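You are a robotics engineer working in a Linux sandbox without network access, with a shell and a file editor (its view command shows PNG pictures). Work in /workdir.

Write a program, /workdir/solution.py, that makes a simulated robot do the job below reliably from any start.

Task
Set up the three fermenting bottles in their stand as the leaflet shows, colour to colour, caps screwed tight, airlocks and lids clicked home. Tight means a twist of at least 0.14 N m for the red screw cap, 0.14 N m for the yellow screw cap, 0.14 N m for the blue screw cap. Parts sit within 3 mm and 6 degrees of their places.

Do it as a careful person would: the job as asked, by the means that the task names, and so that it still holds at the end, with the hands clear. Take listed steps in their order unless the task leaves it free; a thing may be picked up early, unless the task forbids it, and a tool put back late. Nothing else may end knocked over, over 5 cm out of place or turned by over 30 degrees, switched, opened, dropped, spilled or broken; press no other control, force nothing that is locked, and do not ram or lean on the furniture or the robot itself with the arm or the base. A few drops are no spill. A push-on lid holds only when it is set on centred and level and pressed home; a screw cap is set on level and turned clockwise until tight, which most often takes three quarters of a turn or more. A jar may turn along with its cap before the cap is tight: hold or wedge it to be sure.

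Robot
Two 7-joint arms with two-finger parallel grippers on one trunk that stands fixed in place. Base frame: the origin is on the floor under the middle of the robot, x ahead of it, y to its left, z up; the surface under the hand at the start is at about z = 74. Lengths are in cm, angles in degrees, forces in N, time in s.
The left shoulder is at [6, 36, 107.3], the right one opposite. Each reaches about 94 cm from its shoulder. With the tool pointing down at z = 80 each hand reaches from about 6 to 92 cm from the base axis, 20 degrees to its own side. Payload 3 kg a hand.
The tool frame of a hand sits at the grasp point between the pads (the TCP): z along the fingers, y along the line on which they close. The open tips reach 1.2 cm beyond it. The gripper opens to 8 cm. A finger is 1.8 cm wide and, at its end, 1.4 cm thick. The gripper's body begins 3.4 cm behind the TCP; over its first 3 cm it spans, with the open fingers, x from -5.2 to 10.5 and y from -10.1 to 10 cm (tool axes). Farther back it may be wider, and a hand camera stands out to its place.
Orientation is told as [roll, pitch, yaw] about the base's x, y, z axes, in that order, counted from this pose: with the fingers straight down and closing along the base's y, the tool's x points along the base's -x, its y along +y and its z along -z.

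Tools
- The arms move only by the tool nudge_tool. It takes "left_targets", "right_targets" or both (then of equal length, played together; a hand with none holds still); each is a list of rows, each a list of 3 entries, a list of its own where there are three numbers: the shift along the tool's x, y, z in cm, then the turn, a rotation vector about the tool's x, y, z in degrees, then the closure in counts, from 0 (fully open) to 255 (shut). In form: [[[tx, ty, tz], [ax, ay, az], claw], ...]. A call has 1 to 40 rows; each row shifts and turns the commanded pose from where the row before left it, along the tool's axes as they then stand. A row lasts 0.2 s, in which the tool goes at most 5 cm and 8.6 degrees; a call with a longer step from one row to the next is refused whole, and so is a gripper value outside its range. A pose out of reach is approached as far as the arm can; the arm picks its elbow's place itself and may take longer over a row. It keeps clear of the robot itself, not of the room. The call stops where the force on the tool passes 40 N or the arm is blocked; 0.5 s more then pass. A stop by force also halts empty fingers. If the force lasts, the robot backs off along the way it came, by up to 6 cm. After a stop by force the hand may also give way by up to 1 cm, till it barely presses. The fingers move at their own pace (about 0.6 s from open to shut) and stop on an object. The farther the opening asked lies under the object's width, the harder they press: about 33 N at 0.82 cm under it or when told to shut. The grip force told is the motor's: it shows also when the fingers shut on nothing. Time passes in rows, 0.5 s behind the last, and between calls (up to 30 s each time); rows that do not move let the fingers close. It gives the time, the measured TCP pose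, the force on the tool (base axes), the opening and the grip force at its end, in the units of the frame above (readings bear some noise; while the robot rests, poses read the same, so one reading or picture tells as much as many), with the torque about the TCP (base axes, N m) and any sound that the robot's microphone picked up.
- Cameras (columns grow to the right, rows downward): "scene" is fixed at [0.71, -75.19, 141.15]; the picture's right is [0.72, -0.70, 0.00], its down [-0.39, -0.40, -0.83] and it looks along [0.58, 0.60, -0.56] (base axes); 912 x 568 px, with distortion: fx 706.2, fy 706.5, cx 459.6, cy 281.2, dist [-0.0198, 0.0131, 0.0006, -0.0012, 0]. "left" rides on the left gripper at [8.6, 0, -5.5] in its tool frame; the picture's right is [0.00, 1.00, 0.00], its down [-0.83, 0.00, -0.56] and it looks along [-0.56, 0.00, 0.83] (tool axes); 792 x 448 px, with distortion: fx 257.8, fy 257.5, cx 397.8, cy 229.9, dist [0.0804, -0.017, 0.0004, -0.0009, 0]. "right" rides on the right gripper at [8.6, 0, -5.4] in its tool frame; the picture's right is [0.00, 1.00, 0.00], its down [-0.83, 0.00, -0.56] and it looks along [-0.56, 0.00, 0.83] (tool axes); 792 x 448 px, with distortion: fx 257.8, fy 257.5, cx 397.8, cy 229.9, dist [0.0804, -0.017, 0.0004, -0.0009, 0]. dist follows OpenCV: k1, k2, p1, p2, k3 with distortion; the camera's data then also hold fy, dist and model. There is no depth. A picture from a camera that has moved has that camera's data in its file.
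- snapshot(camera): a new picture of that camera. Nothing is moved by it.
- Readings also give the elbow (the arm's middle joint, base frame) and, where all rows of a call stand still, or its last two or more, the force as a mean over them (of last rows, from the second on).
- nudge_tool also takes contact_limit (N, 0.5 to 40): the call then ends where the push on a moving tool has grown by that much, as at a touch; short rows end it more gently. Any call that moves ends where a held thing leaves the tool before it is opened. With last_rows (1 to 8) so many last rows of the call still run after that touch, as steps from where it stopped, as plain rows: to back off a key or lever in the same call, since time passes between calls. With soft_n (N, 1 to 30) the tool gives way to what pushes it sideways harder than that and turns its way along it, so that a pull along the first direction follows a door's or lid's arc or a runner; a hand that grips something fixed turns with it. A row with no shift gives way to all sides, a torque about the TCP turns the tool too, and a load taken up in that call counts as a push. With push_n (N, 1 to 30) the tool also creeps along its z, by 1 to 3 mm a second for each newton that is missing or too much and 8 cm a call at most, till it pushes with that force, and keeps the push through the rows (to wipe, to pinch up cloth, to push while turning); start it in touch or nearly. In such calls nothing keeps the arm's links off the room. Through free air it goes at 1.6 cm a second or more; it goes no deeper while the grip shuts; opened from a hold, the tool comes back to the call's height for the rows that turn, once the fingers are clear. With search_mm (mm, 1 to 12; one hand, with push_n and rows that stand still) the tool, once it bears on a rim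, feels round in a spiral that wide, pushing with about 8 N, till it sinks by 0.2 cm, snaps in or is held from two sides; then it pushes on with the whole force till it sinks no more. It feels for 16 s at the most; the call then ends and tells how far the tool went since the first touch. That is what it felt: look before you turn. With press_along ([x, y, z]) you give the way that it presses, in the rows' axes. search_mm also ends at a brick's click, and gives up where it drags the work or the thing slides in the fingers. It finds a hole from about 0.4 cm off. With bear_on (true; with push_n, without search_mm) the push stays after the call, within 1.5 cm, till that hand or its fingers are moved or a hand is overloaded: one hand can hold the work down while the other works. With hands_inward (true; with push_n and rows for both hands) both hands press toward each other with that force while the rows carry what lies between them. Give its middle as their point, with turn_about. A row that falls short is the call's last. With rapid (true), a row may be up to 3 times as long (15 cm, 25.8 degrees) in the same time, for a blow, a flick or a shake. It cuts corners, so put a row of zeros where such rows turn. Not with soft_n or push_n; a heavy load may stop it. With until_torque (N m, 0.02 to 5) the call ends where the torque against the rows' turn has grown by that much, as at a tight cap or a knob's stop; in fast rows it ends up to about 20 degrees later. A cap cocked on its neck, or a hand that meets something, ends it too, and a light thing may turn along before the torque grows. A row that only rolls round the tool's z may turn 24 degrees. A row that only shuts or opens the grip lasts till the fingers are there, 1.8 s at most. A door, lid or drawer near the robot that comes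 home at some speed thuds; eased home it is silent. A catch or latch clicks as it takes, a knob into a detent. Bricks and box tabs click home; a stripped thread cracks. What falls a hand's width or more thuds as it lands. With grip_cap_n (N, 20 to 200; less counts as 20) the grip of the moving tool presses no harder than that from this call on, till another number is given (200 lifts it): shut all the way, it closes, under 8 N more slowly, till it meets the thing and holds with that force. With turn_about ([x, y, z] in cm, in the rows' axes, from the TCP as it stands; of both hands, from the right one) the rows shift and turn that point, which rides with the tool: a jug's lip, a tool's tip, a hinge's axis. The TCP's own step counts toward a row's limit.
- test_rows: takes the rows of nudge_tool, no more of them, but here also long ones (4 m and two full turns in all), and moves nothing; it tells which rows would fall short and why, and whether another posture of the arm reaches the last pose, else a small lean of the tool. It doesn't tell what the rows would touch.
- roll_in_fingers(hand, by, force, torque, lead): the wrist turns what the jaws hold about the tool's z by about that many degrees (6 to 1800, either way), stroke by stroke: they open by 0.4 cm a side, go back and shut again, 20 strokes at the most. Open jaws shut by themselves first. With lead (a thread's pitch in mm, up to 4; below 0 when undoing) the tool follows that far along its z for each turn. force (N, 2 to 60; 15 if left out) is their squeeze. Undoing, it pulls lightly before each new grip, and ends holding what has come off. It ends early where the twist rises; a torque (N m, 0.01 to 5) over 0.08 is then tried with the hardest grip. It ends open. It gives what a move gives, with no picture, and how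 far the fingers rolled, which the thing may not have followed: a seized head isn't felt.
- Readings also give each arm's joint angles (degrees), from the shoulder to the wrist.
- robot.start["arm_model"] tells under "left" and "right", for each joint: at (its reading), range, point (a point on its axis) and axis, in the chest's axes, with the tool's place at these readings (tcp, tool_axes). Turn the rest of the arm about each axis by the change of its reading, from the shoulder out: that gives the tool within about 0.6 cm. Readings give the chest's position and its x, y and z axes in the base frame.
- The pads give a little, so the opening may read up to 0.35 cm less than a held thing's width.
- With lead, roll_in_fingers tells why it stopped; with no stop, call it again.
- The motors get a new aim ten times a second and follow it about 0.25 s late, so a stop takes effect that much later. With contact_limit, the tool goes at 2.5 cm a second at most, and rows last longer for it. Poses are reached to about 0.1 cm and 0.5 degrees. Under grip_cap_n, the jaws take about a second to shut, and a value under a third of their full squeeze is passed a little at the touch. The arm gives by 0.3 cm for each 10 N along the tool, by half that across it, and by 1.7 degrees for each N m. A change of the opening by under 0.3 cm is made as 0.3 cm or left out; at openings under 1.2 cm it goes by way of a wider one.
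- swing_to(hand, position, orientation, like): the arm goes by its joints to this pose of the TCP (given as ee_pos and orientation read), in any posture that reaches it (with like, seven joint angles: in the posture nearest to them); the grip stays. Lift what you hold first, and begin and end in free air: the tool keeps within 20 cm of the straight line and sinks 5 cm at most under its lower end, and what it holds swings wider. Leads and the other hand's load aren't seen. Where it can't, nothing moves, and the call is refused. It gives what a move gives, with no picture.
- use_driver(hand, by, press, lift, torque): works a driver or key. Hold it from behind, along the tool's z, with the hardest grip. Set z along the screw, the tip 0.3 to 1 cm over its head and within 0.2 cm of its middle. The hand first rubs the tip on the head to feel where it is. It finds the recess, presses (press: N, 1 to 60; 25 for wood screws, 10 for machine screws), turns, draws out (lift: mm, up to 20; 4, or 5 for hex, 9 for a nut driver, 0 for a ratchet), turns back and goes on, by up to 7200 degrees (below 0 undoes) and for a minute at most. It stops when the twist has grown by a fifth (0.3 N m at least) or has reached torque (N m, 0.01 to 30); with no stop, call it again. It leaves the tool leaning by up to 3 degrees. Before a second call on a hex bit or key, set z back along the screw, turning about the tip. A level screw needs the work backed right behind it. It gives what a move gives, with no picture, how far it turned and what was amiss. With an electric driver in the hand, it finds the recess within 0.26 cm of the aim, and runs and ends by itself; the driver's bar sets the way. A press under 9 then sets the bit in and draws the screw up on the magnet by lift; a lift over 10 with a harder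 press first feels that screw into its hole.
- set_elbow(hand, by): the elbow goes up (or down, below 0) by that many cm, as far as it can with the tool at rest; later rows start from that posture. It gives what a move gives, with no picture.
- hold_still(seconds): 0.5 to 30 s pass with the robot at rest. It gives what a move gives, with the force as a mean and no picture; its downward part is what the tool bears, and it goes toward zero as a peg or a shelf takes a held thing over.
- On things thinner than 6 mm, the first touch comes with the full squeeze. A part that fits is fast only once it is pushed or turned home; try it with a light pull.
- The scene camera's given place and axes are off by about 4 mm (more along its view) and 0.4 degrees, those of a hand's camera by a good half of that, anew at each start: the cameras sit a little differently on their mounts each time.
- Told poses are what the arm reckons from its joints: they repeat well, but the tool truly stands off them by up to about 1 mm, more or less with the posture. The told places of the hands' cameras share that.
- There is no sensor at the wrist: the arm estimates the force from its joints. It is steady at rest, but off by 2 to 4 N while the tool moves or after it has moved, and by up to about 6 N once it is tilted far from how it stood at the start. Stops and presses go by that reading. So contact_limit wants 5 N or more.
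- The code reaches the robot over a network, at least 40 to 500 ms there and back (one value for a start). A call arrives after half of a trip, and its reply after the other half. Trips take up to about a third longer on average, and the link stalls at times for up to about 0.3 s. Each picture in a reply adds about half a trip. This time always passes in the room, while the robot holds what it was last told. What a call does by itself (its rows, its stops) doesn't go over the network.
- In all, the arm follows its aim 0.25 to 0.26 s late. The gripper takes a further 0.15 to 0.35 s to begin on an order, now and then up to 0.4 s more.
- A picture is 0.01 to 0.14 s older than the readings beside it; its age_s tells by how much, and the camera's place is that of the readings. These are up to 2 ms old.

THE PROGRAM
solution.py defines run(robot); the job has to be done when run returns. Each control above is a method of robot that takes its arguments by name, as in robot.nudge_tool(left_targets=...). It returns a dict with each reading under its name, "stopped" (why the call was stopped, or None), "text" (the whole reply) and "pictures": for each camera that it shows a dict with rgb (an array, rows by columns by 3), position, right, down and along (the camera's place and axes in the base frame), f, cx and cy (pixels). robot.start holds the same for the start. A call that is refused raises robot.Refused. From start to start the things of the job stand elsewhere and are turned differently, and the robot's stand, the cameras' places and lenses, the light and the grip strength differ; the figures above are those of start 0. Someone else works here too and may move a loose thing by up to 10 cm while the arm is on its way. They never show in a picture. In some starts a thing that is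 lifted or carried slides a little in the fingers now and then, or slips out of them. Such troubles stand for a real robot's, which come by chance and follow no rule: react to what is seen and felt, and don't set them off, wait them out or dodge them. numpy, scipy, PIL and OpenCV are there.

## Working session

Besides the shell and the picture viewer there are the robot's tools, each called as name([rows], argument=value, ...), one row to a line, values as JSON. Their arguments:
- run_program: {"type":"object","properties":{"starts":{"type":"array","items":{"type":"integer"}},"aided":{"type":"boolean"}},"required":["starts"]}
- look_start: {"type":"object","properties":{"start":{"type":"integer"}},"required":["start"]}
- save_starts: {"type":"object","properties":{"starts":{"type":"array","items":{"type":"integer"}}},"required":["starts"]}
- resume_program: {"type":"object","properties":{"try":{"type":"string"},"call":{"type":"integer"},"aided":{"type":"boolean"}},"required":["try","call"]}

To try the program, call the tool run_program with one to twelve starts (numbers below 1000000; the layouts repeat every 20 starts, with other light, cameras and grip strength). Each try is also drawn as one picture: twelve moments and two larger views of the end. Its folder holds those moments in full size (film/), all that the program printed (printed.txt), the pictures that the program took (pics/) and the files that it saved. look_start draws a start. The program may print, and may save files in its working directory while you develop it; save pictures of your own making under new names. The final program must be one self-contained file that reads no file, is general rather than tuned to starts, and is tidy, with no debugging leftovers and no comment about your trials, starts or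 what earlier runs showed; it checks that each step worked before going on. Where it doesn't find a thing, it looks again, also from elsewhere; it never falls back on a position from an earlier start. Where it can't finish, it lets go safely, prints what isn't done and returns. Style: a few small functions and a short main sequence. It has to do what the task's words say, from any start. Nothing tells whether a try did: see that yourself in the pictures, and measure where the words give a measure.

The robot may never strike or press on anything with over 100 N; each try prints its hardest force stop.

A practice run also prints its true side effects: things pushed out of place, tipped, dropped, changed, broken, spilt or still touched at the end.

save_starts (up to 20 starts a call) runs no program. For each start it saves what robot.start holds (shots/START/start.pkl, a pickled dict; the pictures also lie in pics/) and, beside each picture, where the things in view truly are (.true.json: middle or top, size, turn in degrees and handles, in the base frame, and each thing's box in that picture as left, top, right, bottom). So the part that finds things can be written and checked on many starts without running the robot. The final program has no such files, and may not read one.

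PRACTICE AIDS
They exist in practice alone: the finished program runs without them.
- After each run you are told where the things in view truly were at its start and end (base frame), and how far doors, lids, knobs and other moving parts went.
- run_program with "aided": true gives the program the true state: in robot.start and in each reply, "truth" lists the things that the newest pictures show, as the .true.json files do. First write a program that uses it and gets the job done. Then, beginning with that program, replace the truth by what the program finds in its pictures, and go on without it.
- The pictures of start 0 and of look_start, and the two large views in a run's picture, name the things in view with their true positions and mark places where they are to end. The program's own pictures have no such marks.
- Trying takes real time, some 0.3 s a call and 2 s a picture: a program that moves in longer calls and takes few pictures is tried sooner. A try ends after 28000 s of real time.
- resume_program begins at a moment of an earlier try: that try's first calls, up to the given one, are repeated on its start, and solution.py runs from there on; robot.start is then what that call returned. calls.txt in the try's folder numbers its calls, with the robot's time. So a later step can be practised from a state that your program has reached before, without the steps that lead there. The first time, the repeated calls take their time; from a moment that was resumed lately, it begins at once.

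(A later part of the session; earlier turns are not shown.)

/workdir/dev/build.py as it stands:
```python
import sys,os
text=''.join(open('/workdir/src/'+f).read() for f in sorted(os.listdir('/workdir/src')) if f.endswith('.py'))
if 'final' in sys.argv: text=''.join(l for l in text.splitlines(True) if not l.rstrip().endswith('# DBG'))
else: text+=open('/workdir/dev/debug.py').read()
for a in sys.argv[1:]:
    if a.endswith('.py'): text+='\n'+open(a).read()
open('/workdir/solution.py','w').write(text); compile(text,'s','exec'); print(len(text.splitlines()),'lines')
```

View /tmp/a.png

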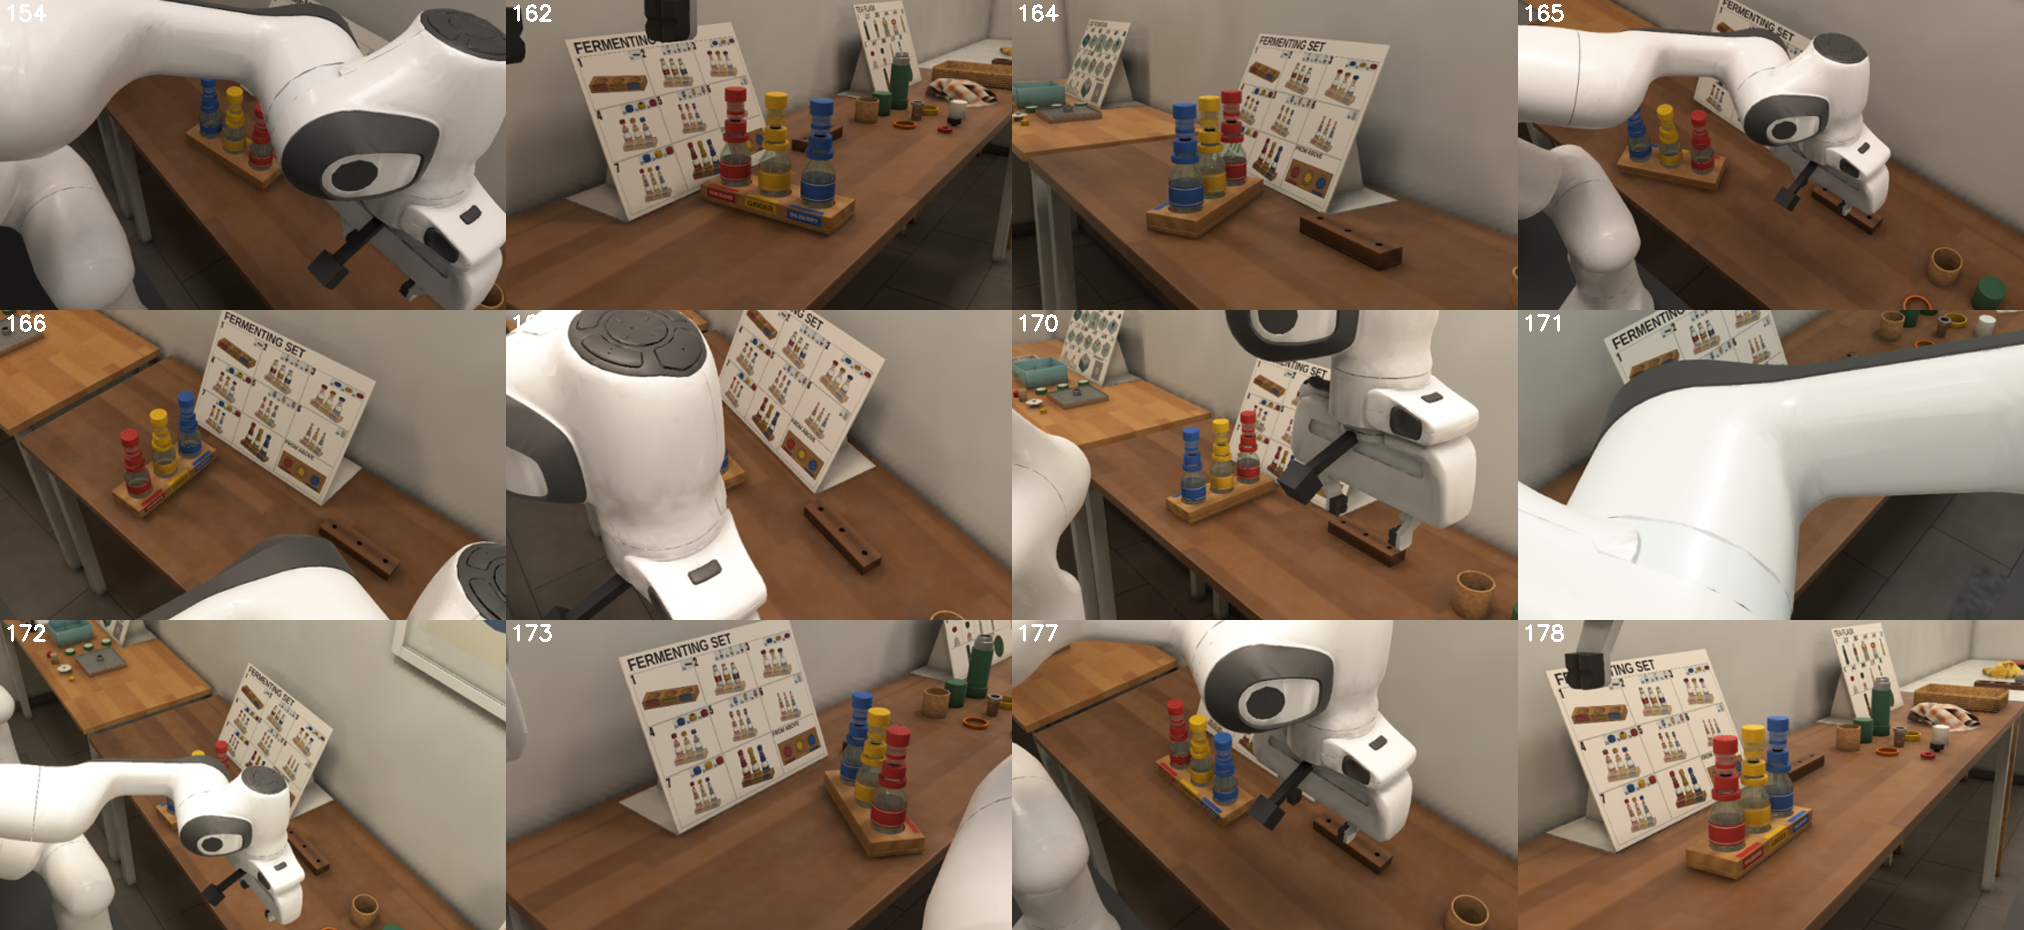

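```bash
cd /workdir && export OMP_NUM_THREADS=1 && cp solution.py dev/solution_dev_029.py && python dev/build.py final && wc solution.py && sed -n 1,420p solution.py
```

```text
1453 lines
 1453  9178 70937 solution.py
"""Sets up three fermenting bottles in their stand. Lengths in cm, angles in degrees, forces in N."""
from contextlib import suppress
from dataclasses import dataclass, field, replace

import cv2
import numpy as np
from scipy import ndimage
from scipy.spatial import cKDTree
from scipy.spatial.transform import Rotation

UP = np.array([0.0, 0.0, 1.0])
TABLE = 74.0
COLOURS = ("yellow", "red", "blue")  # the middle one first, while there is most room round it
STEPS = ("bottle", "ring", "cap", "airlock", "bell", "lid")

# ---------------------------------------------------------------- the parts and the hand

# A part is a pile of tubes about its axis: outer radius, inner radius, from, to, share of its colour.
TUBES = {
    "bottle": [(2.72, 0, -3.58, -0.08, 1), (2.71, 0, -3.59, -0.07, 0), (2.73, 0, -3.12, -0.62, 1)],
    "ring": [(2.2, 1.57, -0.4, 0.53, 1)],
    "cap": [(1.84, 0, -1.1, 0.68, 1), (0.9, 0.48, 0.68, 1.12, 0), (0.49, 0, 0.68, 0.69, 0)],
    "airlock": [(1.5, 0, -1.19, 2.3, 0.9), (1.25, 0, 2.3, 2.35, 0.9), (1.52, 0, -0.43, 0.16, 1),
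                (1.52, 0, 1.06, 1.08, 1), (0.4, 0, -3.02, 3.06, 0.8)],
    "bell": [(0.9, 0, -1.47, 1.52, 1), (0.9, 0, 1.5, 1.53, 1), (0.66, 0, -1.48, -1.47, 0)],
    "lid": [(1.8, 0, -0.92, 1.02, 1)],
    "glass": [(2.7, 0, -6.3, 1.0, 0), (1.55, 0, 2.9, 6.3, 0)],  # a bottle's body and neck
}
CUPS = ("bell", "lid")  # their outline is the same either way round
RADIUS = {"bottle": 2.7, "ring": 2.2, "cap": 1.85, "airlock": 1.5, "bell": 0.9, "lid": 1.8}
HALF = {"bottle": 6.3, "ring": 0.5, "cap": 1.15, "airlock": 3.05, "bell": 1.55, "lid": 1.0}
WIDTH = {"bottle": 3.0, "ring": 4.4, "cap": 3.65, "airlock": 3.0, "bell": 1.8, "lid": 3.6}  # where it is held
# Height of each mounted part's middle over the table.
SEAT = {"bottle": 7.3, "ring": 11.2, "cap": 13.4, "airlock": 15.8, "bell": 17.6, "lid": 18.6}
STAND_SIZE = np.array([25.0, 9.0, 3.0])
HOLE = {"red": -8.0, "yellow": 0.0, "blue": 8.0}
HOLE_RADIUS, STRIP_ASIDE = 2.78, -3.8


@dataclass(eq=False)
class Part:
    """A round part. Its axis points to the end that is on top once it is mounted; if it has tumbled, that is in doubt."""
    kind: str
    colour: str
    centre: np.ndarray
    axis: np.ndarray
    score: float = 0.0
    tumbled: bool = False

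    def __str__(self):
        return f"{self.colour} {self.kind}"

    @property
    def lying(self):
        return abs(self.axis[2]) < 0.5

    @property
    def inverted(self):
        return self.axis[2] < -0.5


def unit(v):
    return v / np.maximum(np.linalg.norm(v, axis=-1, keepdims=True), 1e-9)


def heading(yaw):
    a = np.radians(yaw)
    return np.stack([np.cos(a), np.sin(a), 0 * a], -1)


def azimuth(v):
    return np.degrees(np.arctan2(v[..., 1], v[..., 0]))


def turn(vector):
    return Rotation.from_rotvec(vector, degrees=True).as_matrix()


def wrapped(degrees):
    return (degrees + 180) % 360 - 180


def angle(a, b):
    return np.degrees(np.arccos(np.clip((a * b).sum(-1), -1, 1)))


def square_to(axis, v):
    """The direction of v's share that is square to the axis."""
    return unit(v - axis * (v * axis).sum(-1, keepdims=True))


def across(axis):
    """Two unit vectors square to the axis and to each other."""
    u = unit(np.cross(axis, UP if abs(axis[2]) < 0.9 else [1.0, 0, 0]))
    return u, np.cross(axis, u)


def grid(*ranges):
    return np.stack(np.meshgrid(*ranges, indexing="ij"), -1)


def peak(values):
    return np.unravel_index(values.argmax(), values.shape)


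def hand_balls(opening):
    """Balls (x, y, z, radius) that fill the hand, in the tool frame; the first ten are the fingers."""
    finger = [(0.7, 0.5, 0.8), (0.75, -0.4, 0.9), (1.2, -1.4, 1.0), (1.6, -2.3, 1.1), (1.7, -3.2, 1.1)]
    balls = [(0, s * (opening / 2 + y), z, r) for s in (-1, 1) for y, z, r in finger]
    balls += [(x, y, -4.7, 1.35) for x in (-0.9, 0.9) for y in np.linspace(-9, 9, 11)]
    balls += [(0, y, z, 2.6) for y in np.linspace(-7.8, 7.8, 7) for z in (-6.5, -9)]
    balls += [(-3.8, 0, -5.7, 1.9), (9.3, 0, -6.4, 2.3), (6.5, 0, -8.2, 1.5), (4, 0, -9, 1.5)]
    balls += [(0, 0, z, 5.0) for z in (-13.5, -17, -21, -25)]
    balls += [(5, s * 5, -13, 2.8) for s in (-1, 1)]
    return np.array(balls, float)


HAND = len(hand_balls(0))


# ---------------------------------------------------------------- seeing

def ramp(x, low, high):
    return np.clip((x - low) / (high - low), 0, 1)


class Camera:
    """What is learnt about a hand camera: its white, its shift and turn on the mount, its arm's offset."""

    def __init__(self, picture):
        rgb = picture["rgb"]
        fingers = np.concatenate([rgb[-48:-8, 150:200], rgb[-48:-8, -192:-142]]).reshape(-1, 3)
        self.white = 2.05 * np.median(fingers, 0).astype(np.float32)
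        self.fix, self.offset = np.zeros(6), np.zeros(3)


class View:
    """One picture, with a map of each part colour. balls are the fingers, in the base frame."""

    def __init__(self, picture, camera, balls):
        self.lens, self.camera, self.balls = picture, camera, balls
        self.told_axes = np.array([picture[k] for k in ("right", "down", "along")], float)
        self.rgb = cv2.GaussianBlur(picture["rgb"].astype(np.float32), (0, 0), 0.6) / camera.white
        r, g, b = np.log(self.rgb + 0.02).transpose(2, 0, 1)
        warm, lemon, lit = r - g, g - b, ramp(self.rgb.max(2), 0.07, 0.16)
        grey, spot = abs(warm) + abs(lemon), cv2.GaussianBlur(b, (0, 0), 2.5) - cv2.GaussianBlur(b, (0, 0), 8)
        self.maps = {
            "red": ramp(warm - 0.8 * np.maximum(lemon, 0), 0.18, 0.62) * lit,
            "yellow": ramp(lemon - 1.1 * warm, 0.1, 0.54) * ramp(warm, 0, 0.08) * lit,
            "blue": ramp(-lemon, 0.02, 0.38) * lit,
            "white": ramp(grey, 0.45, 0.25) * ramp(spot, 0.03, 0.17) * lit,  # spots only: the table has glare
            "paper": ramp(grey, 0.42, 0.2) * ramp(self.rgb[..., 1], 0.15, 0.38),
        }

    @property
    def eye(self):
        return self.lens["position"] + self.camera.offset + self.camera.fix[:3] @ self.told_axes

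    @property
    def axes(self):
        return turn(self.camera.fix[3:]).T @ self.told_axes

    def project(self, points):
        x, y, z = np.moveaxis((points - self.eye) @ self.axes.T, -1, 0)
        x, y = x / np.maximum(z, 0.1), y / np.maximum(z, 0.1)
        k1, k2, p1, p2, k3 = self.lens["dist"]
        r2 = np.minimum(x * x + y * y, 3.5)
        k = 1 + r2 * (k1 + r2 * (k2 + r2 * k3))
        u = x * k + 2 * p1 * x * y + p2 * (r2 + 2 * x * x)
        v = y * k + 2 * p2 * x * y + p1 * (r2 + 2 * y * y)
        return np.stack([self.lens["f"] * u + self.lens["cx"], self.lens["fy"] * v + self.lens["cy"]], -1)

    def ray(self, pixel):
        k = self.lens
        matrix = np.array([[k["f"], 0, k["cx"]], [0, k["fy"], k["cy"]], [0, 0, 1]])
        x, y = cv2.undistortPoints(np.array([[pixel]], float), matrix, np.array(k["dist"], float))[0, 0]
        return np.array([x, y, 1]) @ self.axes

    def at_height(self, ray, z):
        return self.eye + ray * (z - self.eye[2]) / min(ray[2], -1e-3)

    def sample(self, image, points):
        """The image at a two-dimensional array of points."""
        return cv2.remap(image, self.project(points).astype(np.float32), None, cv2.INTER_LINEAR)

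    def shows(self, points):
        """Which points are in the picture and not behind a finger."""
        pixels = self.project(points)
        inside = ((pixels > 3) & (pixels < np.array(self.rgb.shape[1::-1]) - 4)).all(-1)
        rays, balls = points - self.eye, self.balls[:, :3] - self.eye
        nearest = unit(rays) @ balls.T
        hit = (balls ** 2).sum(1) - nearest ** 2 < (self.balls[:, 3] + 0.15) ** 2
        return inside & ~(hit & (nearest < np.linalg.norm(rays, axis=-1)[..., None] + 0.5)).any(-1)

    def blobs(self, colour):
        """Rays through the middles of the patches of a colour."""
        _, _, stats, middles = cv2.connectedComponentsWithStats((self.maps[colour] > 0.35).astype(np.uint8))
        return [self.ray(m) for m, s in zip(middles[1:], stats[1:]) if 25 < s[cv2.CC_STAT_AREA] < 12000]


def cast(parts, eye, rays):
    """How far each unit ray goes till it meets one of the parts, and the share of colour there."""
    depth, paint = np.full(rays.shape[:-1], np.inf), np.zeros(rays.shape[:-1], np.float32)
    for part in parts:
        start = eye - part.centre
        height, climb = start @ part.axis, rays @ part.axis + 1e-9
        slant = 1 - climb ** 2 + 1e-8
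        middle = (height * climb - rays @ start) / slant
        miss = start @ start - height ** 2 - slant * middle ** 2
        for outer, inner, low, high, share in TUBES[part.kind]:
            body, bore = (np.sqrt(np.maximum(r * r - miss, 0) / slant) for r in (outer, inner))
            ends = np.sort([(low - height) / climb, (high - height) / climb], 0)
            enter = np.maximum(ends[0], middle - body)
            enter = np.where(abs(enter - middle) < bore, middle + bore, enter)
            hit = (enter < np.minimum(ends[1], middle + body)) & (enter < depth)
            depth[hit], paint[hit] = enter[hit], share
    return depth, paint


def painted_middle(part):
    """The middle of a part's patch of colour; of a standing bell only the top is bright."""
    if part.kind == "bell":
        return part.centre + 1.515 * abs(part.axis[2]) * UP
    return part.centre + part.axis * np.mean(TUBES[part.kind][0][2:4])


def overlap(seen, paint, window):
    """For each shift, how well a painted shape and a colour map cover each other (0 to 1)."""
    both, found = cv2.matchTemplate(seen, paint, cv2.TM_CCORR), cv2.matchTemplate(seen ** 2, window, cv2.TM_CCORR)
    return both / (found + (paint ** 2).sum() - both + 1e-6)


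def likeness(rgb, shape, window):
    """For each shift, how much a picture looks like a white shape on a darker ground (0 to 1)."""
    shape = cv2.GaussianBlur(shape, (0, 0), 0.8)
    alike = np.nan_to_num(cv2.matchTemplate(rgb.min(2), shape, cv2.TM_CCOEFF_NORMED, mask=window), posinf=0).clip(0, 1)
    pale = cv2.matchTemplate(ramp(rgb.min(2) / (rgb.max(2) + 0.05), 0.5, 0.7), shape, cv2.TM_CCORR) / (shape.sum() + 1e-6)
    return alike ** 3 * pale


def match(view, part, slack):
    """The part, slid level by up to slack to where its colour fits best; its score tells how well."""
    step, middle = 0.15, painted_middle(part)
    size, play = int((np.hypot(RADIUS[part.kind], min(HALF[part.kind], 3)) + 0.5) / step), int(slack / step)
    axes = np.array(across(unit(middle - view.eye)))
    span = np.arange(-size - play, size + play + 1) * step
    points = middle + grid(span, span) @ axes
    inner = points[play:len(span) - play, play:len(span) - play]
    rays, visible = unit(inner - view.eye), view.shows(inner)
    depth, paint = cast([part], view.eye, rays)
    window = visible * cv2.dilate(np.float32(depth < np.inf), cv2.getStructuringElement(cv2.MORPH_ELLIPSE, (9, 9)))
    if part.colour == "white":
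        top = paint * np.float32(ramp(view.eye[2] + depth.clip(max=1e3) * rays[..., 2] - middle[2], -0.2, 0))
        scores = np.maximum(*(likeness(view.sample(view.rgb, points), top + side * paint, window) for side in (0, 1)))
    else:
        levels = (0, 0.5) if part.kind in ("bottle", "airlock") else (0.4, 0.9)
        scores = overlap(ramp(view.sample(view.maps[part.colour], points), *levels), paint * visible, window)
    best = peak(scores)
    moved = view.at_height(middle + (np.array(best) - play) * step @ axes - view.eye, middle[2])
    return replace(part, centre=part.centre + moved - middle, score=float(scores[best]))


def resting(kind, colour, where, axis):
    """A part that rests on the table with its coloured piece over the given place."""
    part = Part(kind, colour, np.zeros(3), axis)
    part.centre = np.append((where - painted_middle(part))[:2], TABLE + (RADIUS if part.lying else HALF)[kind])
    return part


def rested(part, axis):
    """The same part at the same place, resting with that axis."""
    return replace(part, centre=resting(part.kind, part.colour, painted_middle(part), axis).centre, axis=axis)


def apart(a, b):
    return np.linalg.norm((a - b)[..., :2], axis=-1)


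def confirm(views, part, slack=0.75, most=None):
    """The part as the nearest views see it; near ones count most, those that it is hidden from least."""
    views = sorted((v for v in views if v.shows(painted_middle(part))), key=lambda v: apart(v.eye, part.centre))[:most]
    if not views:
        return replace(part, score=0.0)
    fits = [match(v, part, slack) for v in views]
    scores = np.array([p.score for p in fits])
    weights = (0.1 + ramp(scores, 0.4, 0.7)) / [np.sum((v.eye - part.centre) ** 2) for v in views]
    centre = np.average([p.centre for p in fits], 0, weights * (scores + 0.01) ** 3)
    return replace(part, centre=centre, score=np.average(scores, 0, weights))


def candidates(views, kind, colour, axes, near):
    """All places that near accepts where such a part may rest, with the best of the given axes."""
    rough, tried, found = [], [], []
    for axis in [a for a in axes if a[2]] + [a for a in axes if not a[2]][:9:2]:
        height = painted_middle(resting(kind, colour, np.zeros(3), axis))[2]
        spots = [(v, v.at_height(ray, height)) for v in views for ray in v.blobs(colour)]
        rough += [match(v, resting(kind, colour, w, axis), 2.4 if kind == "bottle" else 1.2) for v, w in spots if near(w)]
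    for guess in sorted(rough, key=lambda p: -p.score):
        if guess.score > 0.4 and all(apart(painted_middle(guess), w) > 1.2 for w in tried):
            tried.append(painted_middle(guess))
            if confirm(views, guess).score > 0.35:
                poses = [confirm(views, rested(guess, axis), 1.0, 3) for axis in axes]
                found.append(confirm(views, max(poses, key=lambda p: p.score - 0.08 * p.lying)))
    return found


# ---------------------------------------------------------------- fitting outlines to edges

def circle(centre, axis, radius, spacing=0.3):
    """Points on a circle, and its direction at each."""
    u, v = across(axis)
    a = np.linspace(0, 2 * np.pi, max(8, int(2 * np.pi * radius / spacing)), endpoint=False)[:, None]
    return centre + radius * (np.cos(a) * u + np.sin(a) * v), np.cos(a) * v - np.sin(a) * u


def line(start, end, spacing=0.3):
    """Points on a line, short of its ends, and its direction at each."""
    shares = np.linspace(0, 1, max(2, int(np.linalg.norm(end - start) / spacing)) + 2)[1:-1, None]
    return start + shares * (end - start), np.tile(unit(end - start), (len(shares), 1))


def visible_edges(view, curves, hiders):
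    points, directions = (np.vstack(side) for side in zip(*curves))
    rays = points - view.eye
    clear = cast(hiders, view.eye, unit(rays))[0] > np.linalg.norm(rays, axis=1) - 0.06
    keep = clear & view.shows(points)
    return points[keep], directions[keep]


def part_edges(view, parts, hiders=()):
    """The rims and side outlines of parts that a view shows."""
    curves = []
    for part in parts:
        towards = view.eye - part.centre
        towards -= part.axis * (towards @ part.axis)
        distance, towards = np.linalg.norm(towards), unit(towards)
        for outer, inner, low, high, _ in TUBES[part.kind]:
            ends = [part.centre + h * part.axis for h in (low, high)]
            curves += [circle(end, part.axis, r) for end in ends for r in (outer, inner) if r]
            if distance > outer:
                lean = outer / distance
                for side in (-1, 1):
                    out = lean * towards + side * np.sqrt(1 - lean ** 2) * np.cross(part.axis, towards)
                    curves.append(line(*(end + (outer + 0.002) * out for end in ends), 0.2))
    return visible_edges(view, curves, [*parts, *hiders])


def nearest_edges(view, pixels, normals, reach):
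    """How far along each normal the picture has an edge, and how clear that is (0 to 1)."""
    along = np.arange(-reach - 1, reach + 1.01, 0.5)
    strips = (pixels[:, None] + along[:, None] * normals[:, None]).astype(np.float32)
    profile = cv2.remap(view.rgb, strips, None, cv2.INTER_CUBIC, borderMode=cv2.BORDER_REPLICATE)
    slope = np.linalg.norm(profile[:, 2:] - profile[:, :-2], axis=2)
    before, here, after, along = slope[:, :-2], slope[:, 1:-1], slope[:, 2:], along[2:-2]
    peaks = here * ((here >= before) & (here > after))
    best = np.arange(len(pixels)), np.argmax(np.sqrt(peaks) * np.exp(-0.5 * (along / reach) ** 2), 1)
    between = 0.25 * (before - after) / np.minimum(before - 2 * here + after, -1e-6)
    return along[best[1]] + np.clip(between[best], -0.5, 0.5), ramp(peaks[best], 0.012, 0.04)


def fit_edges(views, edges, pivot, basis, spread, reaches):
    """Moves a rigid outline onto the pictures' edges.

    spread is how far off it may be: three shifts and three turns about pivot, in the rows of basis, and
    with six more also the camera's fix. Returns the shift, the turn and the share of the outline found.
    """
    pairs = [(v, e) for v, e in zip(views, edges) if len(e[0])]
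    spread, first_fix = np.array(spread, float), views[0].camera.fix
    x = np.zeros(len(spread))
    if not pairs:
        return np.zeros(3), np.eye(3), 0.0

    def pixels(x, step=0.0):
        views[0].camera.fix = first_fix + (x[6:] if len(x) > 6 else 0)
        turned = turn(x[3:6] @ basis).T
        return np.vstack([v.project((p + step * d - pivot) @ turned + pivot + x[:3] @ basis) for v, (p, d) in pairs])

    cuts = np.cumsum([len(e[0]) for _, e in pairs])[:-1]
    for reach in reaches:
        start = pixels(x)
        normals = unit(pixels(x, 0.02) - start)[:, ::-1] * [1, -1]
        found = [nearest_edges(v, p, n, reach) for (v, _), p, n in zip(pairs, np.split(start, cuts), np.split(normals, cuts))]
        miss, clear = np.hstack(found)
        slopes = np.array([((pixels(x + 1e-3 * e) - start) * normals).sum(1) / 1e-3 for e in np.eye(len(x))])
        for _ in range(4):
            weights = 0.25 * clear / (1 + (3 * miss / reach) ** 2)
            change = np.linalg.solve(slopes * weights @ slopes.T + np.diag(spread ** -2), slopes * weights @ miss - x / spread ** 2)
            x, miss = x + change, miss - change @ slopes
    pixels(x)
    return x[:3] @ basis, turn(x[3:6] @ basis), float(np.mean(clear * (abs(miss) < 1)))


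def refine(views, parts, spread, reaches=(4, 3, 2, 2), basis=np.eye(3), hiders=()):
    """The last of some rigidly joined parts, after fitting them all to the edges."""
    last = parts[-1]
    edges = [part_edges(v, parts, hiders) for v in views]
    shift, turned, found = fit_edges(views, edges, last.centre, basis, spread, reaches)
    return replace(last, centre=last.centre + shift, axis=turned @ last.axis, score=found)


def way_round(views, part):
    """A loose part or else its reverse: a bottle shows that by its glass, a cup by the rings of shadow in its open end."""
    def facing(view):
        return abs(part.axis @ unit(view.eye - part.centre))

    ends = [rested(part, part.axis), rested(part, -part.axis)]
    if part.kind == "bottle" and part.lying:
        return max(ends, key=lambda p: refine(views, [replace(p, kind="glass")], [0.1, 0.1] + [1e-3] * 4).score)
    views = [v for v in views if v.shows(part.centre) and facing(v) > 0.4]
    if part.kind not in CUPS or not views:
        return part
    view = max(views, key=lambda v: facing(v) / np.linalg.norm(v.eye - part.centre))
    opened, closed = sorted(ends, key=lambda p: p.axis @ (view.eye - p.centre))
    spokes = circle(np.zeros(3), part.axis, RADIUS[part.kind], 0.15)[0]
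    face = part.centre - HALF[part.kind] * opened.axis + np.multiply.outer(np.linspace(0.1, 0.85, 12), spokes)
    rings = np.median(view.sample(view.rgb.max(2), face), 1)
    if not view.shows(face).all():
        return part
    return opened if rings.min() < 0.79 * rings.max() else closed
```

```bash
cd /workdir && sed -n 420,860p solution.py
```

```text
@dataclass
class Stand:
    """The middle of the stand's top, and the heading from the red hole to the blue one."""
    top: np.ndarray
    yaw: float
    score: float = 0.0

    def at(self, along, aside=0.0):
        return self.top + np.multiply.outer(along, heading(self.yaw)) + np.multiply.outer(aside, heading(self.yaw + 90))

    def border(self, along, aside, length, width, lift=0.0):
        corners = self.at(along + length / 2 * np.array([-1, 1, 1, -1]), aside + width / 2 * np.array([-1, -1, 1, 1]))
        return [line(a + lift * UP, b + lift * UP, 0.5) for a, b in zip(corners, np.roll(corners, 1, 0))]

    def block(self, size):
        """Points all through a block of that size under this top."""
        along, aside = grid(*(np.linspace(-s / 2, s / 2, int(s / 0.6) + 1) for s in size[:2])).reshape(-1, 2).T
        return np.vstack([self.at(along, aside) - depth * UP for depth in (0, size[2] / 2)])

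    def refined(self, views, spread, reaches, hiders=()):
        curves = self.border(0, 0, *STAND_SIZE[:2])
        for along in HOLE.values():
            curves += [circle(self.at(along), UP, HOLE_RADIUS, 0.5), *self.border(along, STRIP_ASIDE, 6, 1, 0.05)]
        edges = [visible_edges(v, curves, hiders) for v in views]
        shift, turned, found = fit_edges(views, edges, self.top, np.eye(3), spread, reaches)
        return Stand(self.top + shift, self.yaw + azimuth(turned[:, 0]), found)


def find_stand(views):
    """The stand, by its row of red, yellow and blue strips; None where there is none."""
    def strips(stand):
        spots = {c: stand.at(HOLE[c] + np.linspace(-2.5, 2.5, 9), STRIP_ASIDE)[None] for c in COLOURS}
        return sum(min(v.sample(v.maps[c], spots[c]).mean() for c in COLOURS) for v in views)

    guesses = []
    for view in views:
        reds, blues = ([view.at_height(r, TABLE + STAND_SIZE[2]) for r in view.blobs(c)] for c in ("red", "blue"))
        for red, blue in ((r, b) for r in reds for b in blues if abs(apart(r, b) - 16) < 2):
            yaw = azimuth(blue - red)
            guesses.append(Stand((red + blue) / 2 - STRIP_ASIDE * heading(yaw + 90), yaw))
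    fits = [g.refined(views, [2, 2, 1e-3, 1e-3, 1e-3, 5], (6, 5, 4, 3)) for g in sorted(guesses, key=strips)[-5:]]
    return max((f for f in fits if strips(f) > 0.5), key=lambda f: f.score, default=None)


# ---------------------------------------------------------------- what is on the table

CELL = 0.5
FLOOR_PLAN = grid(np.arange(20, 105, CELL), np.arange(-100, 70, CELL), [TABLE])[:, :, 0]
LEAFLET_RISE, LEAFLET_DEPTH, WALL_GAP = 29.5, 10.0, 0.5
RACK_SIZE, RACK_PITCH = np.array([17.5, 4.5, 2.5]), 6.2


def overhead(views, images, height=0.0):
    """The mean of the views' images over the floor plan, at a height above the table."""
    plan = FLOOR_PLAN + height * UP
    shown = np.array([v.shows(plan) for v in views])
    return (shown * [v.sample(i, plan) for v, i in zip(views, images)]).sum(0) / np.maximum(shown.sum(0), 1)


def backdrop(views, stand):
    """The feet of the leaflet and of the wall (two points each), from where the table gives way to white."""
    white = overhead(views, [v.maps["paper"] for v in views])
    rise = np.roll(white, -1, 0) - np.roll(white, 2, 0)
    xs, ys = FLOOR_PLAN[:, 0, 0], FLOOR_PLAN[0, :, 1]
    middle = np.searchsorted(ys, stand.top[1])
    tracks = xs[:, None] + np.linspace(-0.12, 0.12, 25)[:, None, None] * (ys - ys[middle])
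    lines = ndimage.map_coordinates(rise, np.broadcast_arrays((tracks - xs[0]) / CELL, np.arange(len(ys))), order=1)
    right, left = (np.cumsum(half[..., :80] - 0.45, -1) for half in (lines[..., middle::-1], lines[..., middle:]))
    front = peak(np.where(xs > stand.top[0], right.max(-1) + left.max(-1) - 0.5 * xs, -np.inf))
    back = peak(np.where(xs > xs[front[1]] + LEAFLET_DEPTH, lines.sum(-1), -np.inf))
    ends = [middle - right[front].argmax() - 1, middle + left[front].argmax() + 1]
    return [np.array([[track[i], ys[i], TABLE] for i in span])
            for track, span in ((tracks[front], ends), (tracks[back] + WALL_GAP, [0, -1]))]


def sheet(foot, top, spacing):
    """Points all over a four-sided sheet that is swept from the line foot by the vector top."""
    along, up = (np.linspace(0, 1, int(np.linalg.norm(v) / spacing) + 2) for v in (foot[1] - foot[0], top))
    return (foot[0] + grid(along, up) @ [foot[1] - foot[0], top]).reshape(-1, 3)


def agreement(views, points):
    """How well the views agree on the fine detail at a level array of points (0 to 1)."""
    total, squares, count = 0, 0, 0
    for view in views:
        shown = cv2.erode(view.shows(points).astype(np.float32), np.ones((7, 7)))
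        flat = np.log(view.sample(view.rgb, points) + 0.03)
        detail = (flat - cv2.GaussianBlur(flat, (0, 0), 1.5)) * shown[..., None]
        detail /= np.sqrt(cv2.GaussianBlur((detail ** 2).sum(-1), (0, 0), 1.5) + 6e-4)[..., None]
        total, squares, count = total + detail, squares + (detail ** 2).sum(-1), count + shown
    return cv2.GaussianBlur(((total ** 2).sum(-1) - squares) / np.maximum(count * (count - 1), 12), (0, 0), 1.5)


def relief(views):
    """Points on whatever stands on the table: where the views agree better than elsewhere on the same rays."""
    space = FLOOR_PLAN + np.arange(28)[:, None, None, None] * UP
    scores = np.array([agreement(views, level) for level in space])
    likely = (scores > 0.3) & (scores == scores.max(0))
    points, scores, beaten = space[likely], scores[likely], 0
    for view in views:
        shown, best = view.shows(points), np.zeros(view.rgb.shape[:2])
        columns, rows = view.project(points[shown]).astype(int).T
        np.maximum.at(best, (rows, columns), scores[shown])
        best = cv2.dilate(best, np.ones((3, 3)))
        beaten += np.bincount(np.flatnonzero(shown), best[rows, columns] > scores[shown] + 0.15, len(points))
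    points = points[(beaten < 2) & (points[:, 2] > TABLE + 1) & (points[:, 2] < TABLE + 9)]  # higher ones are false matches
    squat = points * [1, 1, 0.25]
    return points[cKDTree(squat).query_ball_point(squat, 1.2, return_length=True) >= 18]


def rack(views, near):
    """Points on the dark rack, which is too plain for relief but has a row of three holes."""
    light = overhead(views, [v.rgb[..., 0] for v in views], RACK_SIZE[2]) + 0.02
    dots = 1 - light / ndimage.minimum_filter(light, footprint=abs(np.hypot(*np.ogrid[-3:4, -3:4]) - 2.7) < 0.6)
    cells = np.argwhere((dots > 0.1) & near(FLOOR_PLAN))
    pairs = cells[cKDTree(cells).query_pairs(2.1 * RACK_PITCH / CELL, output_type="ndarray")]
    rows = [(np.mean([dots[tuple(c)] for c in (a, b, (a + b) // 2)]), FLOOR_PLAN[tuple(a)], FLOOR_PLAN[tuple(b)])
            for a, b in pairs if np.linalg.norm(a - b) > 1.85 * RACK_PITCH / CELL]
    score, a, b = max(rows, key=lambda row: row[0], default=(0, UP, UP))
    return Stand((a + b) / 2 + RACK_SIZE[2] * UP, azimuth(b - a)).block(RACK_SIZE) if score > 0.4 else np.empty((0, 3))


def skin(part):
    """Points all over a part."""
    tubes = [(2.7, 0, -6.3, 1.6, 0), (1.7, 0, 1.6, 6.3, 0)] if part.kind == "bottle" else TUBES[part.kind]
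    return np.vstack([circle(part.centre + h * part.axis, part.axis, outer, 0.6)[0]
                      for outer, _, low, high, _ in tubes for h in np.linspace(low, high, int(high - low) + 2)])


def resting_axes(kind, fallen):
    lying = list(heading(np.arange(0, 360, 20.0)))
    if kind == "airlock":
        return lying
    return [UP] + (lying + [-UP] * (kind == "bell")) * (fallen and kind != "ring")


@dataclass
class World:
    """The stand, the loose and the mounted parts, all else that is in the hands' way, and spots on the table."""
    stand: Stand
    leaflet: np.ndarray = None
    wall: np.ndarray = None
    clutter: np.ndarray = None
    spots: np.ndarray = None
    loose: list = field(default_factory=list)
    stacks: dict = field(default_factory=lambda: {c: [] for c in COLOURS})

    def open_table(self, points):
        """Which points lie where a loose part can: within reach, before the wall, and beside the stand and the leaflet."""
        x, y = points[..., 0], points[..., 1]
        local = (points - self.stand.top) @ heading(self.stand.yaw + np.array([0, 90])).T
        behind = (x > np.interp(y, *self.leaflet.T[1::-1]) - 0.5) & (y > self.leaflet[0, 1]) & (y < self.leaflet[1, 1])
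        inside = (x > 20) & (x < self.wall[:, 0].max()) & (y > -88) & (y < 64)
        return inside & ~behind & (abs(local) > STAND_SIZE[:2] / 2).any(-1)

    def wanted(self):
        """The kinds and colours of the parts that are not mounted yet."""
        return [(k, "white" if k == "bell" else c) for c in COLOURS for k in STEPS[len(self.stacks[c]):]]

    def find_parts(self, views, fallen=False):
        """Gives each wanted part the place that suits it best, one part to a place."""
        wanted = self.wanted()
        offers = [p for k, c in sorted(set(wanted)) for p in candidates(views, k, c, resting_axes(k, fallen), self.open_table)]
        offers = [replace(way_round(views, p) if p.lying else p, tumbled=fallen) for p in offers]
        offers += [replace(p, score=p.score + 0.25 * (p.score > 0.55)) for p in (confirm(views, known) for known in self.loose)]
        self.loose = []
        for part in sorted(offers, key=lambda p: 0.004 * max(0, apart(p.centre, self.stand.top) - 50) - p.score):
            free = all(apart(painted_middle(part), painted_middle(p)) > 0.8 * (RADIUS[part.kind] + RADIUS[p.kind]) for p in self.loose)
            if part.score > 0.6 and free and (part.kind, part.colour) in wanted:
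                wanted.remove((part.kind, part.colour))
                self.loose.append(part)

    def find_clutter(self, views):
        tops = relief(views)
        tops = tops[self.open_table(tops)]
        known = cKDTree(np.vstack([self.stand.block(STAND_SIZE), *map(skin, self.loose)])[:, :2])
        tops = tops[known.query(tops[:, :2])[0] > 2]
        columns = [tops[tops[:, 2] - d > TABLE] - d * UP for d in np.arange(0, 9, 1.5)]
        self.clutter = np.vstack([*columns, rack(views, self.open_table)])

    def follow_stand(self, views):
        """Should the stand have been moved, moves what is mounted along with it."""
        stand, holes = find_stand(views), np.array([HOLE[c] for c in COLOURS])
        if stand and stand.score > 0.5 and apart(stand.at(holes), self.stand.at(holes)).max() > 0.6:
            self.stand = stand
            for colour, place in zip(COLOURS, stand.at(holes)):
                self.centre_stack(colour, place)

    def centre_stack(self, colour, place):
        for part in self.stacks[colour]:
            part.centre = np.append(place[:2], part.centre[2])

    def find_spots(self):
        """Places between the parts, which are sure to be on the table."""
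        places = np.array([p.centre[:2] for p in self.loose] + [self.stand.top[:2]])
        middles = np.unique(4 * np.round((places + places[:, None]).reshape(-1, 2) / 8), axis=0)
        spots = np.insert(middles, 2, TABLE, axis=1)
        self.spots = spots[self.open_table(spots) & (spots[:, 0] > places[:, 0].min() + 3)]

    def obstacles(self, without=()):
        parts = [p for p in self.loose + sum(self.stacks.values(), []) if p not in without]
        slant, back = np.array([LEAFLET_DEPTH, 0, LEAFLET_RISE]), np.array([LEAFLET_DEPTH + 6, 0, 0])
        room = [sheet(self.leaflet, slant, 0.8), sheet(self.leaflet, back, 1.0), sheet(self.wall, 60 * UP, 1.0)]
        points = np.vstack([*room, self.clutter, self.stand.block(STAND_SIZE), *map(skin, parts)])
        return cKDTree(points, leafsize=32, compact_nodes=False, balanced_tree=False)

    def seat(self, kind, colour):
        """Where a part belongs: on the axis of what is mounted already."""
        stack = self.stacks[colour]
        x, y, _ = stack[-1].centre if stack else self.stand.at(HOLE[colour])
        return Part(kind, "white" if kind == "bell" else colour, np.array([x, y, TABLE + SEAT[kind]]), UP)

    def loose_for(self, seat):
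        return [p for p in self.loose if str(p) == str(seat)]

    def stack_for(self, part):
        """The colour of the stack that a part is meant for."""
        return part.colour if part.colour in COLOURS else min(COLOURS, key=lambda c: len(self.stacks[c]))

    def ahead(self, kind):
        """The world as it will be once all parts of this kind are mounted, but with those still lying about too."""
        step = STEPS.index(kind)
        stacks = {c: [self.seat(k, c) for k in STEPS[:step + 1]] for c in COLOURS}
        return replace(self, stacks=stacks, loose=[p for p in self.loose if p.kind in STEPS[step:]])


# ---------------------------------------------------------------- moving

# A pose is [x, y, z, roll, pitch, yaw] of the TCP; its yaw counts on past a half turn, as the wrist does.

FAST, SLOW, CREEP = (4.5, 8.0), (1.2, 5.0), (0.4, 3.0)  # cm and degrees to a row
GIVE = 0.04  # cm that the tool falls behind its aim for each N that it presses
# The links; the wrist lies FLANGE behind the TCP and CRANK aside, and the forearm has a KINK (radians).
UPPER_ARM, FOREARM, KINK, FLANGE, CRANK = 32.7, 39.3, 0.21, 20.7, 8.8
# Balls that fill the forearm: from the wrist, along the forearm and along the wrist's hinge.
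LIMB, LIMB_RADIUS = np.array([(0, 0), (0, 7), (0, -7), (-9, 7), (-9, -7), (-18, 3), (-18, -3)]), 5.5


class Failed(Exception):
    """A step did not work."""


def frame(poses):
    """The tool's axes at poses, as columns."""
    turned = Rotation.from_euler("xyz", poses[..., 3:].reshape(-1, 3), degrees=True).as_matrix()
    return (turned * [-1, 1, -1]).reshape(*poses.shape[:-1], 3, 3)


def raised(poses, height):
    return poses + np.multiply.outer(height, [0, 0, 1, 0, 0, 0])


def spun(poses, clockwise):
    return poses - np.multiply.outer(clockwise, [0, 0, 0, 0, 0, 1])


def trail(poses, step, swing):
    """Poses from the first through all the others, at most step cm and swing degrees apart."""
    way = [poses[0]]
    for start, end in zip(poses, poses[1:]):
        count = max(np.linalg.norm((end - start).reshape(2, 3), axis=1) / [step, swing])
        way.extend(np.linspace(start, end, int(count) + 2)[1:])
    return np.array(way)


def carried(poses, points):
    """Where points of the tool frame are at poses."""
    return poses[..., None, :3] + points @ np.swapaxes(frame(poses), -1, -2)


def in_tool(pose, part):
    return replace(part, centre=(part.centre - pose[:3]) @ frame(pose), axis=part.axis @ frame(pose))


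def in_room(pose, part):
    return replace(part, centre=pose[:3] + frame(pose) @ part.centre, axis=frame(pose) @ part.axis)


def endwise(held):
    return abs(held.axis[1]) > 0.7


def span(held):
    """The opening at which the fingers hold a part."""
    return 2 * HALF[held.kind] if endwise(held) else WIDTH[held.kind]


class Arm:
    """One arm with its gripper and camera.

    aim is the commanded pose, held the part in the fingers (in the tool frame), shunned the poses that went wrong.
    """

    def __init__(self, robot, side):
        self.robot, self.side, self.sign = robot, side, 1 if side == "left" else -1
        self.shoulder = np.add(robot.start["chest position"], robot.start["arm_model"][side]["point"][0])
        self.camera = Camera(robot.start["pictures"][side])
        self.reply, self.claw, self.held, self.heard = robot.start, 0, None, ""
        self.aim, self.home, self.shunned = self.pose, self.read("joint angles").tolist(), []

    def read(self, name):
        return np.array(self.reply[f"{self.side}_{name}"], float)

    @property
    def pose(self):
        pose = np.append(self.read("ee_pos") + self.camera.offset, self.read("orientation"))
        return self.wound(pose, self.sign * (self.read("joint angles")[6] + 45))

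    @property
    def crept(self):
        """How far the upper arm has turned about itself."""
        return abs(self.read("joint angles")[2])

    def rows(self, poses, pace):
        way = trail([self.aim, *poses], *pace)
        back = np.swapaxes(frame(way[:-1]), 1, 2)
        shifts = (back @ np.diff(way[:, :3], axis=0)[..., None])[..., 0]
        turns = Rotation.from_matrix(back @ frame(way[1:])).as_rotvec(degrees=True)
        return [[s, t, self.claw] for s, t in zip(shifts.tolist(), turns.tolist())]

    def can_follow(self, poses):
        answer = self.robot.test_rows(**{f"{self.side}_targets": self.rows(poses, (25, 28))})
        return f"{self.side} hand would fall short" not in answer

    def move(self, pose, pace=SLOW, **options):
        """Sends the tool straight toward a pose; tells whether it was stopped on the way."""
        rows = self.rows([pose], pace)
        while rows:
            self.reply = self.robot.nudge_tool(**{f"{self.side}_targets": rows[:40]}, **options)
            self.heard += self.reply.get("heard", "")
            rows = [] if self.reply["stopped"] else rows[40:]
        self.aim = self.pose if self.reply["stopped"] else pose
        if self.held and self.read("opening") < span(self.held) - 0.6:
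            part, self.held = self.held, None
            raise Failed(f"the {part} slipped out of the fingers")
        return bool(self.reply["stopped"])

    def go(self, *poses, pace=SLOW):
        """Moves through free air, where the tool shows how far off the reckoned aim is."""
        for pose in poses:
            if abs(pose - self.aim).max() > 0.2:
                stopped, miss = self.move(pose, pace), self.pose - pose
                if stopped or np.linalg.norm(miss[:3]) > 1.5:
                    self.aim = self.pose
                    self.shunned.append(pose)
                    raise Failed(f"the {self.side} arm did not get where it was sent")
                self.aim = pose + miss * (1 if abs(miss).max() > 2 or abs(miss[:3]).max() > 0.2 else 0.3)

    def swing(self, pose):
        """Goes to a pose by the joints, into the posture that the arm began in."""
        try:
            self.reply = self.robot.swing_to(hand=self.side, position=(pose[:3] - self.camera.offset).tolist(),
                                             orientation=pose[3:].tolist(), like=self.home)
        except self.robot.Refused as refusal:
            raise Failed(f"the {self.side} arm cannot swing back") from refusal
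        self.aim = self.pose

    def lower(self, pose):
        """Moves down to a pose, or until the tool rests on something; returns how far it stayed above."""
        for _ in range(5):
            before = self.pose[2]
            if not self.move(pose, CREEP, contact_limit=6):
                break
            self.aim = raised(pose, self.pose[2] - pose[2])
            if before - self.pose[2] < 0.1:
                break
        return self.pose[2] - pose[2]

    def press(self, force, clockwise=0.0):
        """Sets the aim deeper or higher so that the tool bears down with about that force."""
        deeper = np.clip(GIVE * (force - self.read("wrist_force")[2]), -0.3, 0.6)
        if self.move(spun(raised(self.aim, -deeper), clockwise), (0.2, 8)):
            raise Failed(f"the {self.side} hand pressed too hard")

    def grip(self, width):
        self.claw = int(255 * (1 - min(width, 8) / 8))
        self.move(self.aim)

    def release(self, width):
        """Takes the push off, then opens the fingers."""
        if np.linalg.norm((self.pose - self.aim)[:3]) > 0.15:
            self.move(self.pose)
        self.held = None
        self.grip(width)

    def look(self):
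        picture = self.robot.snapshot(camera=self.side)["pictures"][self.side]
        fingers = hand_balls(self.read("opening"))[:10]
        fingers[:, :3] = carried(self.pose, fingers[:, :3])
        return View(picture, self.camera, fingers)

    def balls(self):
        """Balls that fill the hand and what it holds."""
        hand, held = hand_balls(self.read("opening")), self.held
        if held is None:
            return hand
        radius, half = RADIUS[held.kind], HALF[held.kind]
        heights = np.linspace(-1, 1, int(2 * half / radius) + 1) * max(half - 0.7 * radius, 0)
        return np.vstack([hand, [[*(held.centre + h * held.axis), radius] for h in heights]])

    def posture(self, poses):
        """How the arm stands at poses with its elbow up: the wrist's place and the forearm's direction."""
        fingers = frame(poses)[..., 2]
        flange = poses[..., :3] - FLANGE * fingers - self.shoulder
        forearm = flange * [1, 1, 0] - 30 * UP
        for _ in range(4):
            wrist = flange - CRANK * square_to(fingers, forearm)
            reach = np.linalg.norm(wrist, axis=-1, keepdims=True)
            corner = np.arccos(np.clip((reach ** 2 + FOREARM ** 2 - UPPER_ARM ** 2) / (2 * FOREARM * reach), -1, 1))
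            slope = corner + KINK - np.arcsin(wrist[..., 2:] / reach)
            forearm = np.cos(slope) * unit(wrist * [1, 1, 0]) - np.sin(slope) * UP
        return wrist + self.shoulder, forearm

    def twist(self, poses):
        """How far the last joint stands from the middle of its range."""
        back = -np.einsum("...i,...ij", self.posture(poses)[1], frame(poses))
        rough = poses[..., 5] - azimuth(poses[..., :3] - self.shoulder)
        return rough + wrapped(azimuth(back) - rough) + 45 * self.sign

    def wound(self, poses, twist=0):
        """The same poses, with their yaws counted so that the last joint stands nearest to that twist."""
        return spun(poses, 360 * np.round((self.twist(poses) - twist) / 360))

    def strain(self, poses):
        """A cost that rises toward the ends of the arm's reach and of the wrist's joints, and near shunned poses."""
        (wrist, forearm), fingers = self.posture(poses), frame(poses)[..., 2]
        reach, bend = np.linalg.norm(wrist - self.shoulder, axis=-1), angle(forearm, fingers)
        roll = angle(square_to(forearm, fingers), square_to(forearm, -UP))
        margins = np.array([(72 - reach) / 1.2, (reach - 20) / 3, (142 - roll) / 8, (bend - 16) / 7,
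                            (156 - abs(self.twist(poses))) / 10, (42 + self.sign * poses[..., 1]) / 6])
        again = sum((abs(poses - pose) < [5, 5, 20, 9, 9, 35]).all(-1) for pose in self.shunned)
        return 4 * np.exp(-margins.clip(-9)).sum(0) + 1.5 * again

    def clearance(self, obstacles, poses, balls):
        """For each pose, how near the forearm and the balls of the tool frame come to anything."""
        wrist, forearm = self.posture(poses)
        limb = wrist[..., None, :] + LIMB @ np.stack([forearm, unit(np.cross(forearm, frame(poses)[..., 2]))], -2)
        points = np.concatenate([carried(poses, balls[:, :3]), limb], -2)
        gaps = obstacles.query(points, eps=0.2, distance_upper_bound=10)[0]
```

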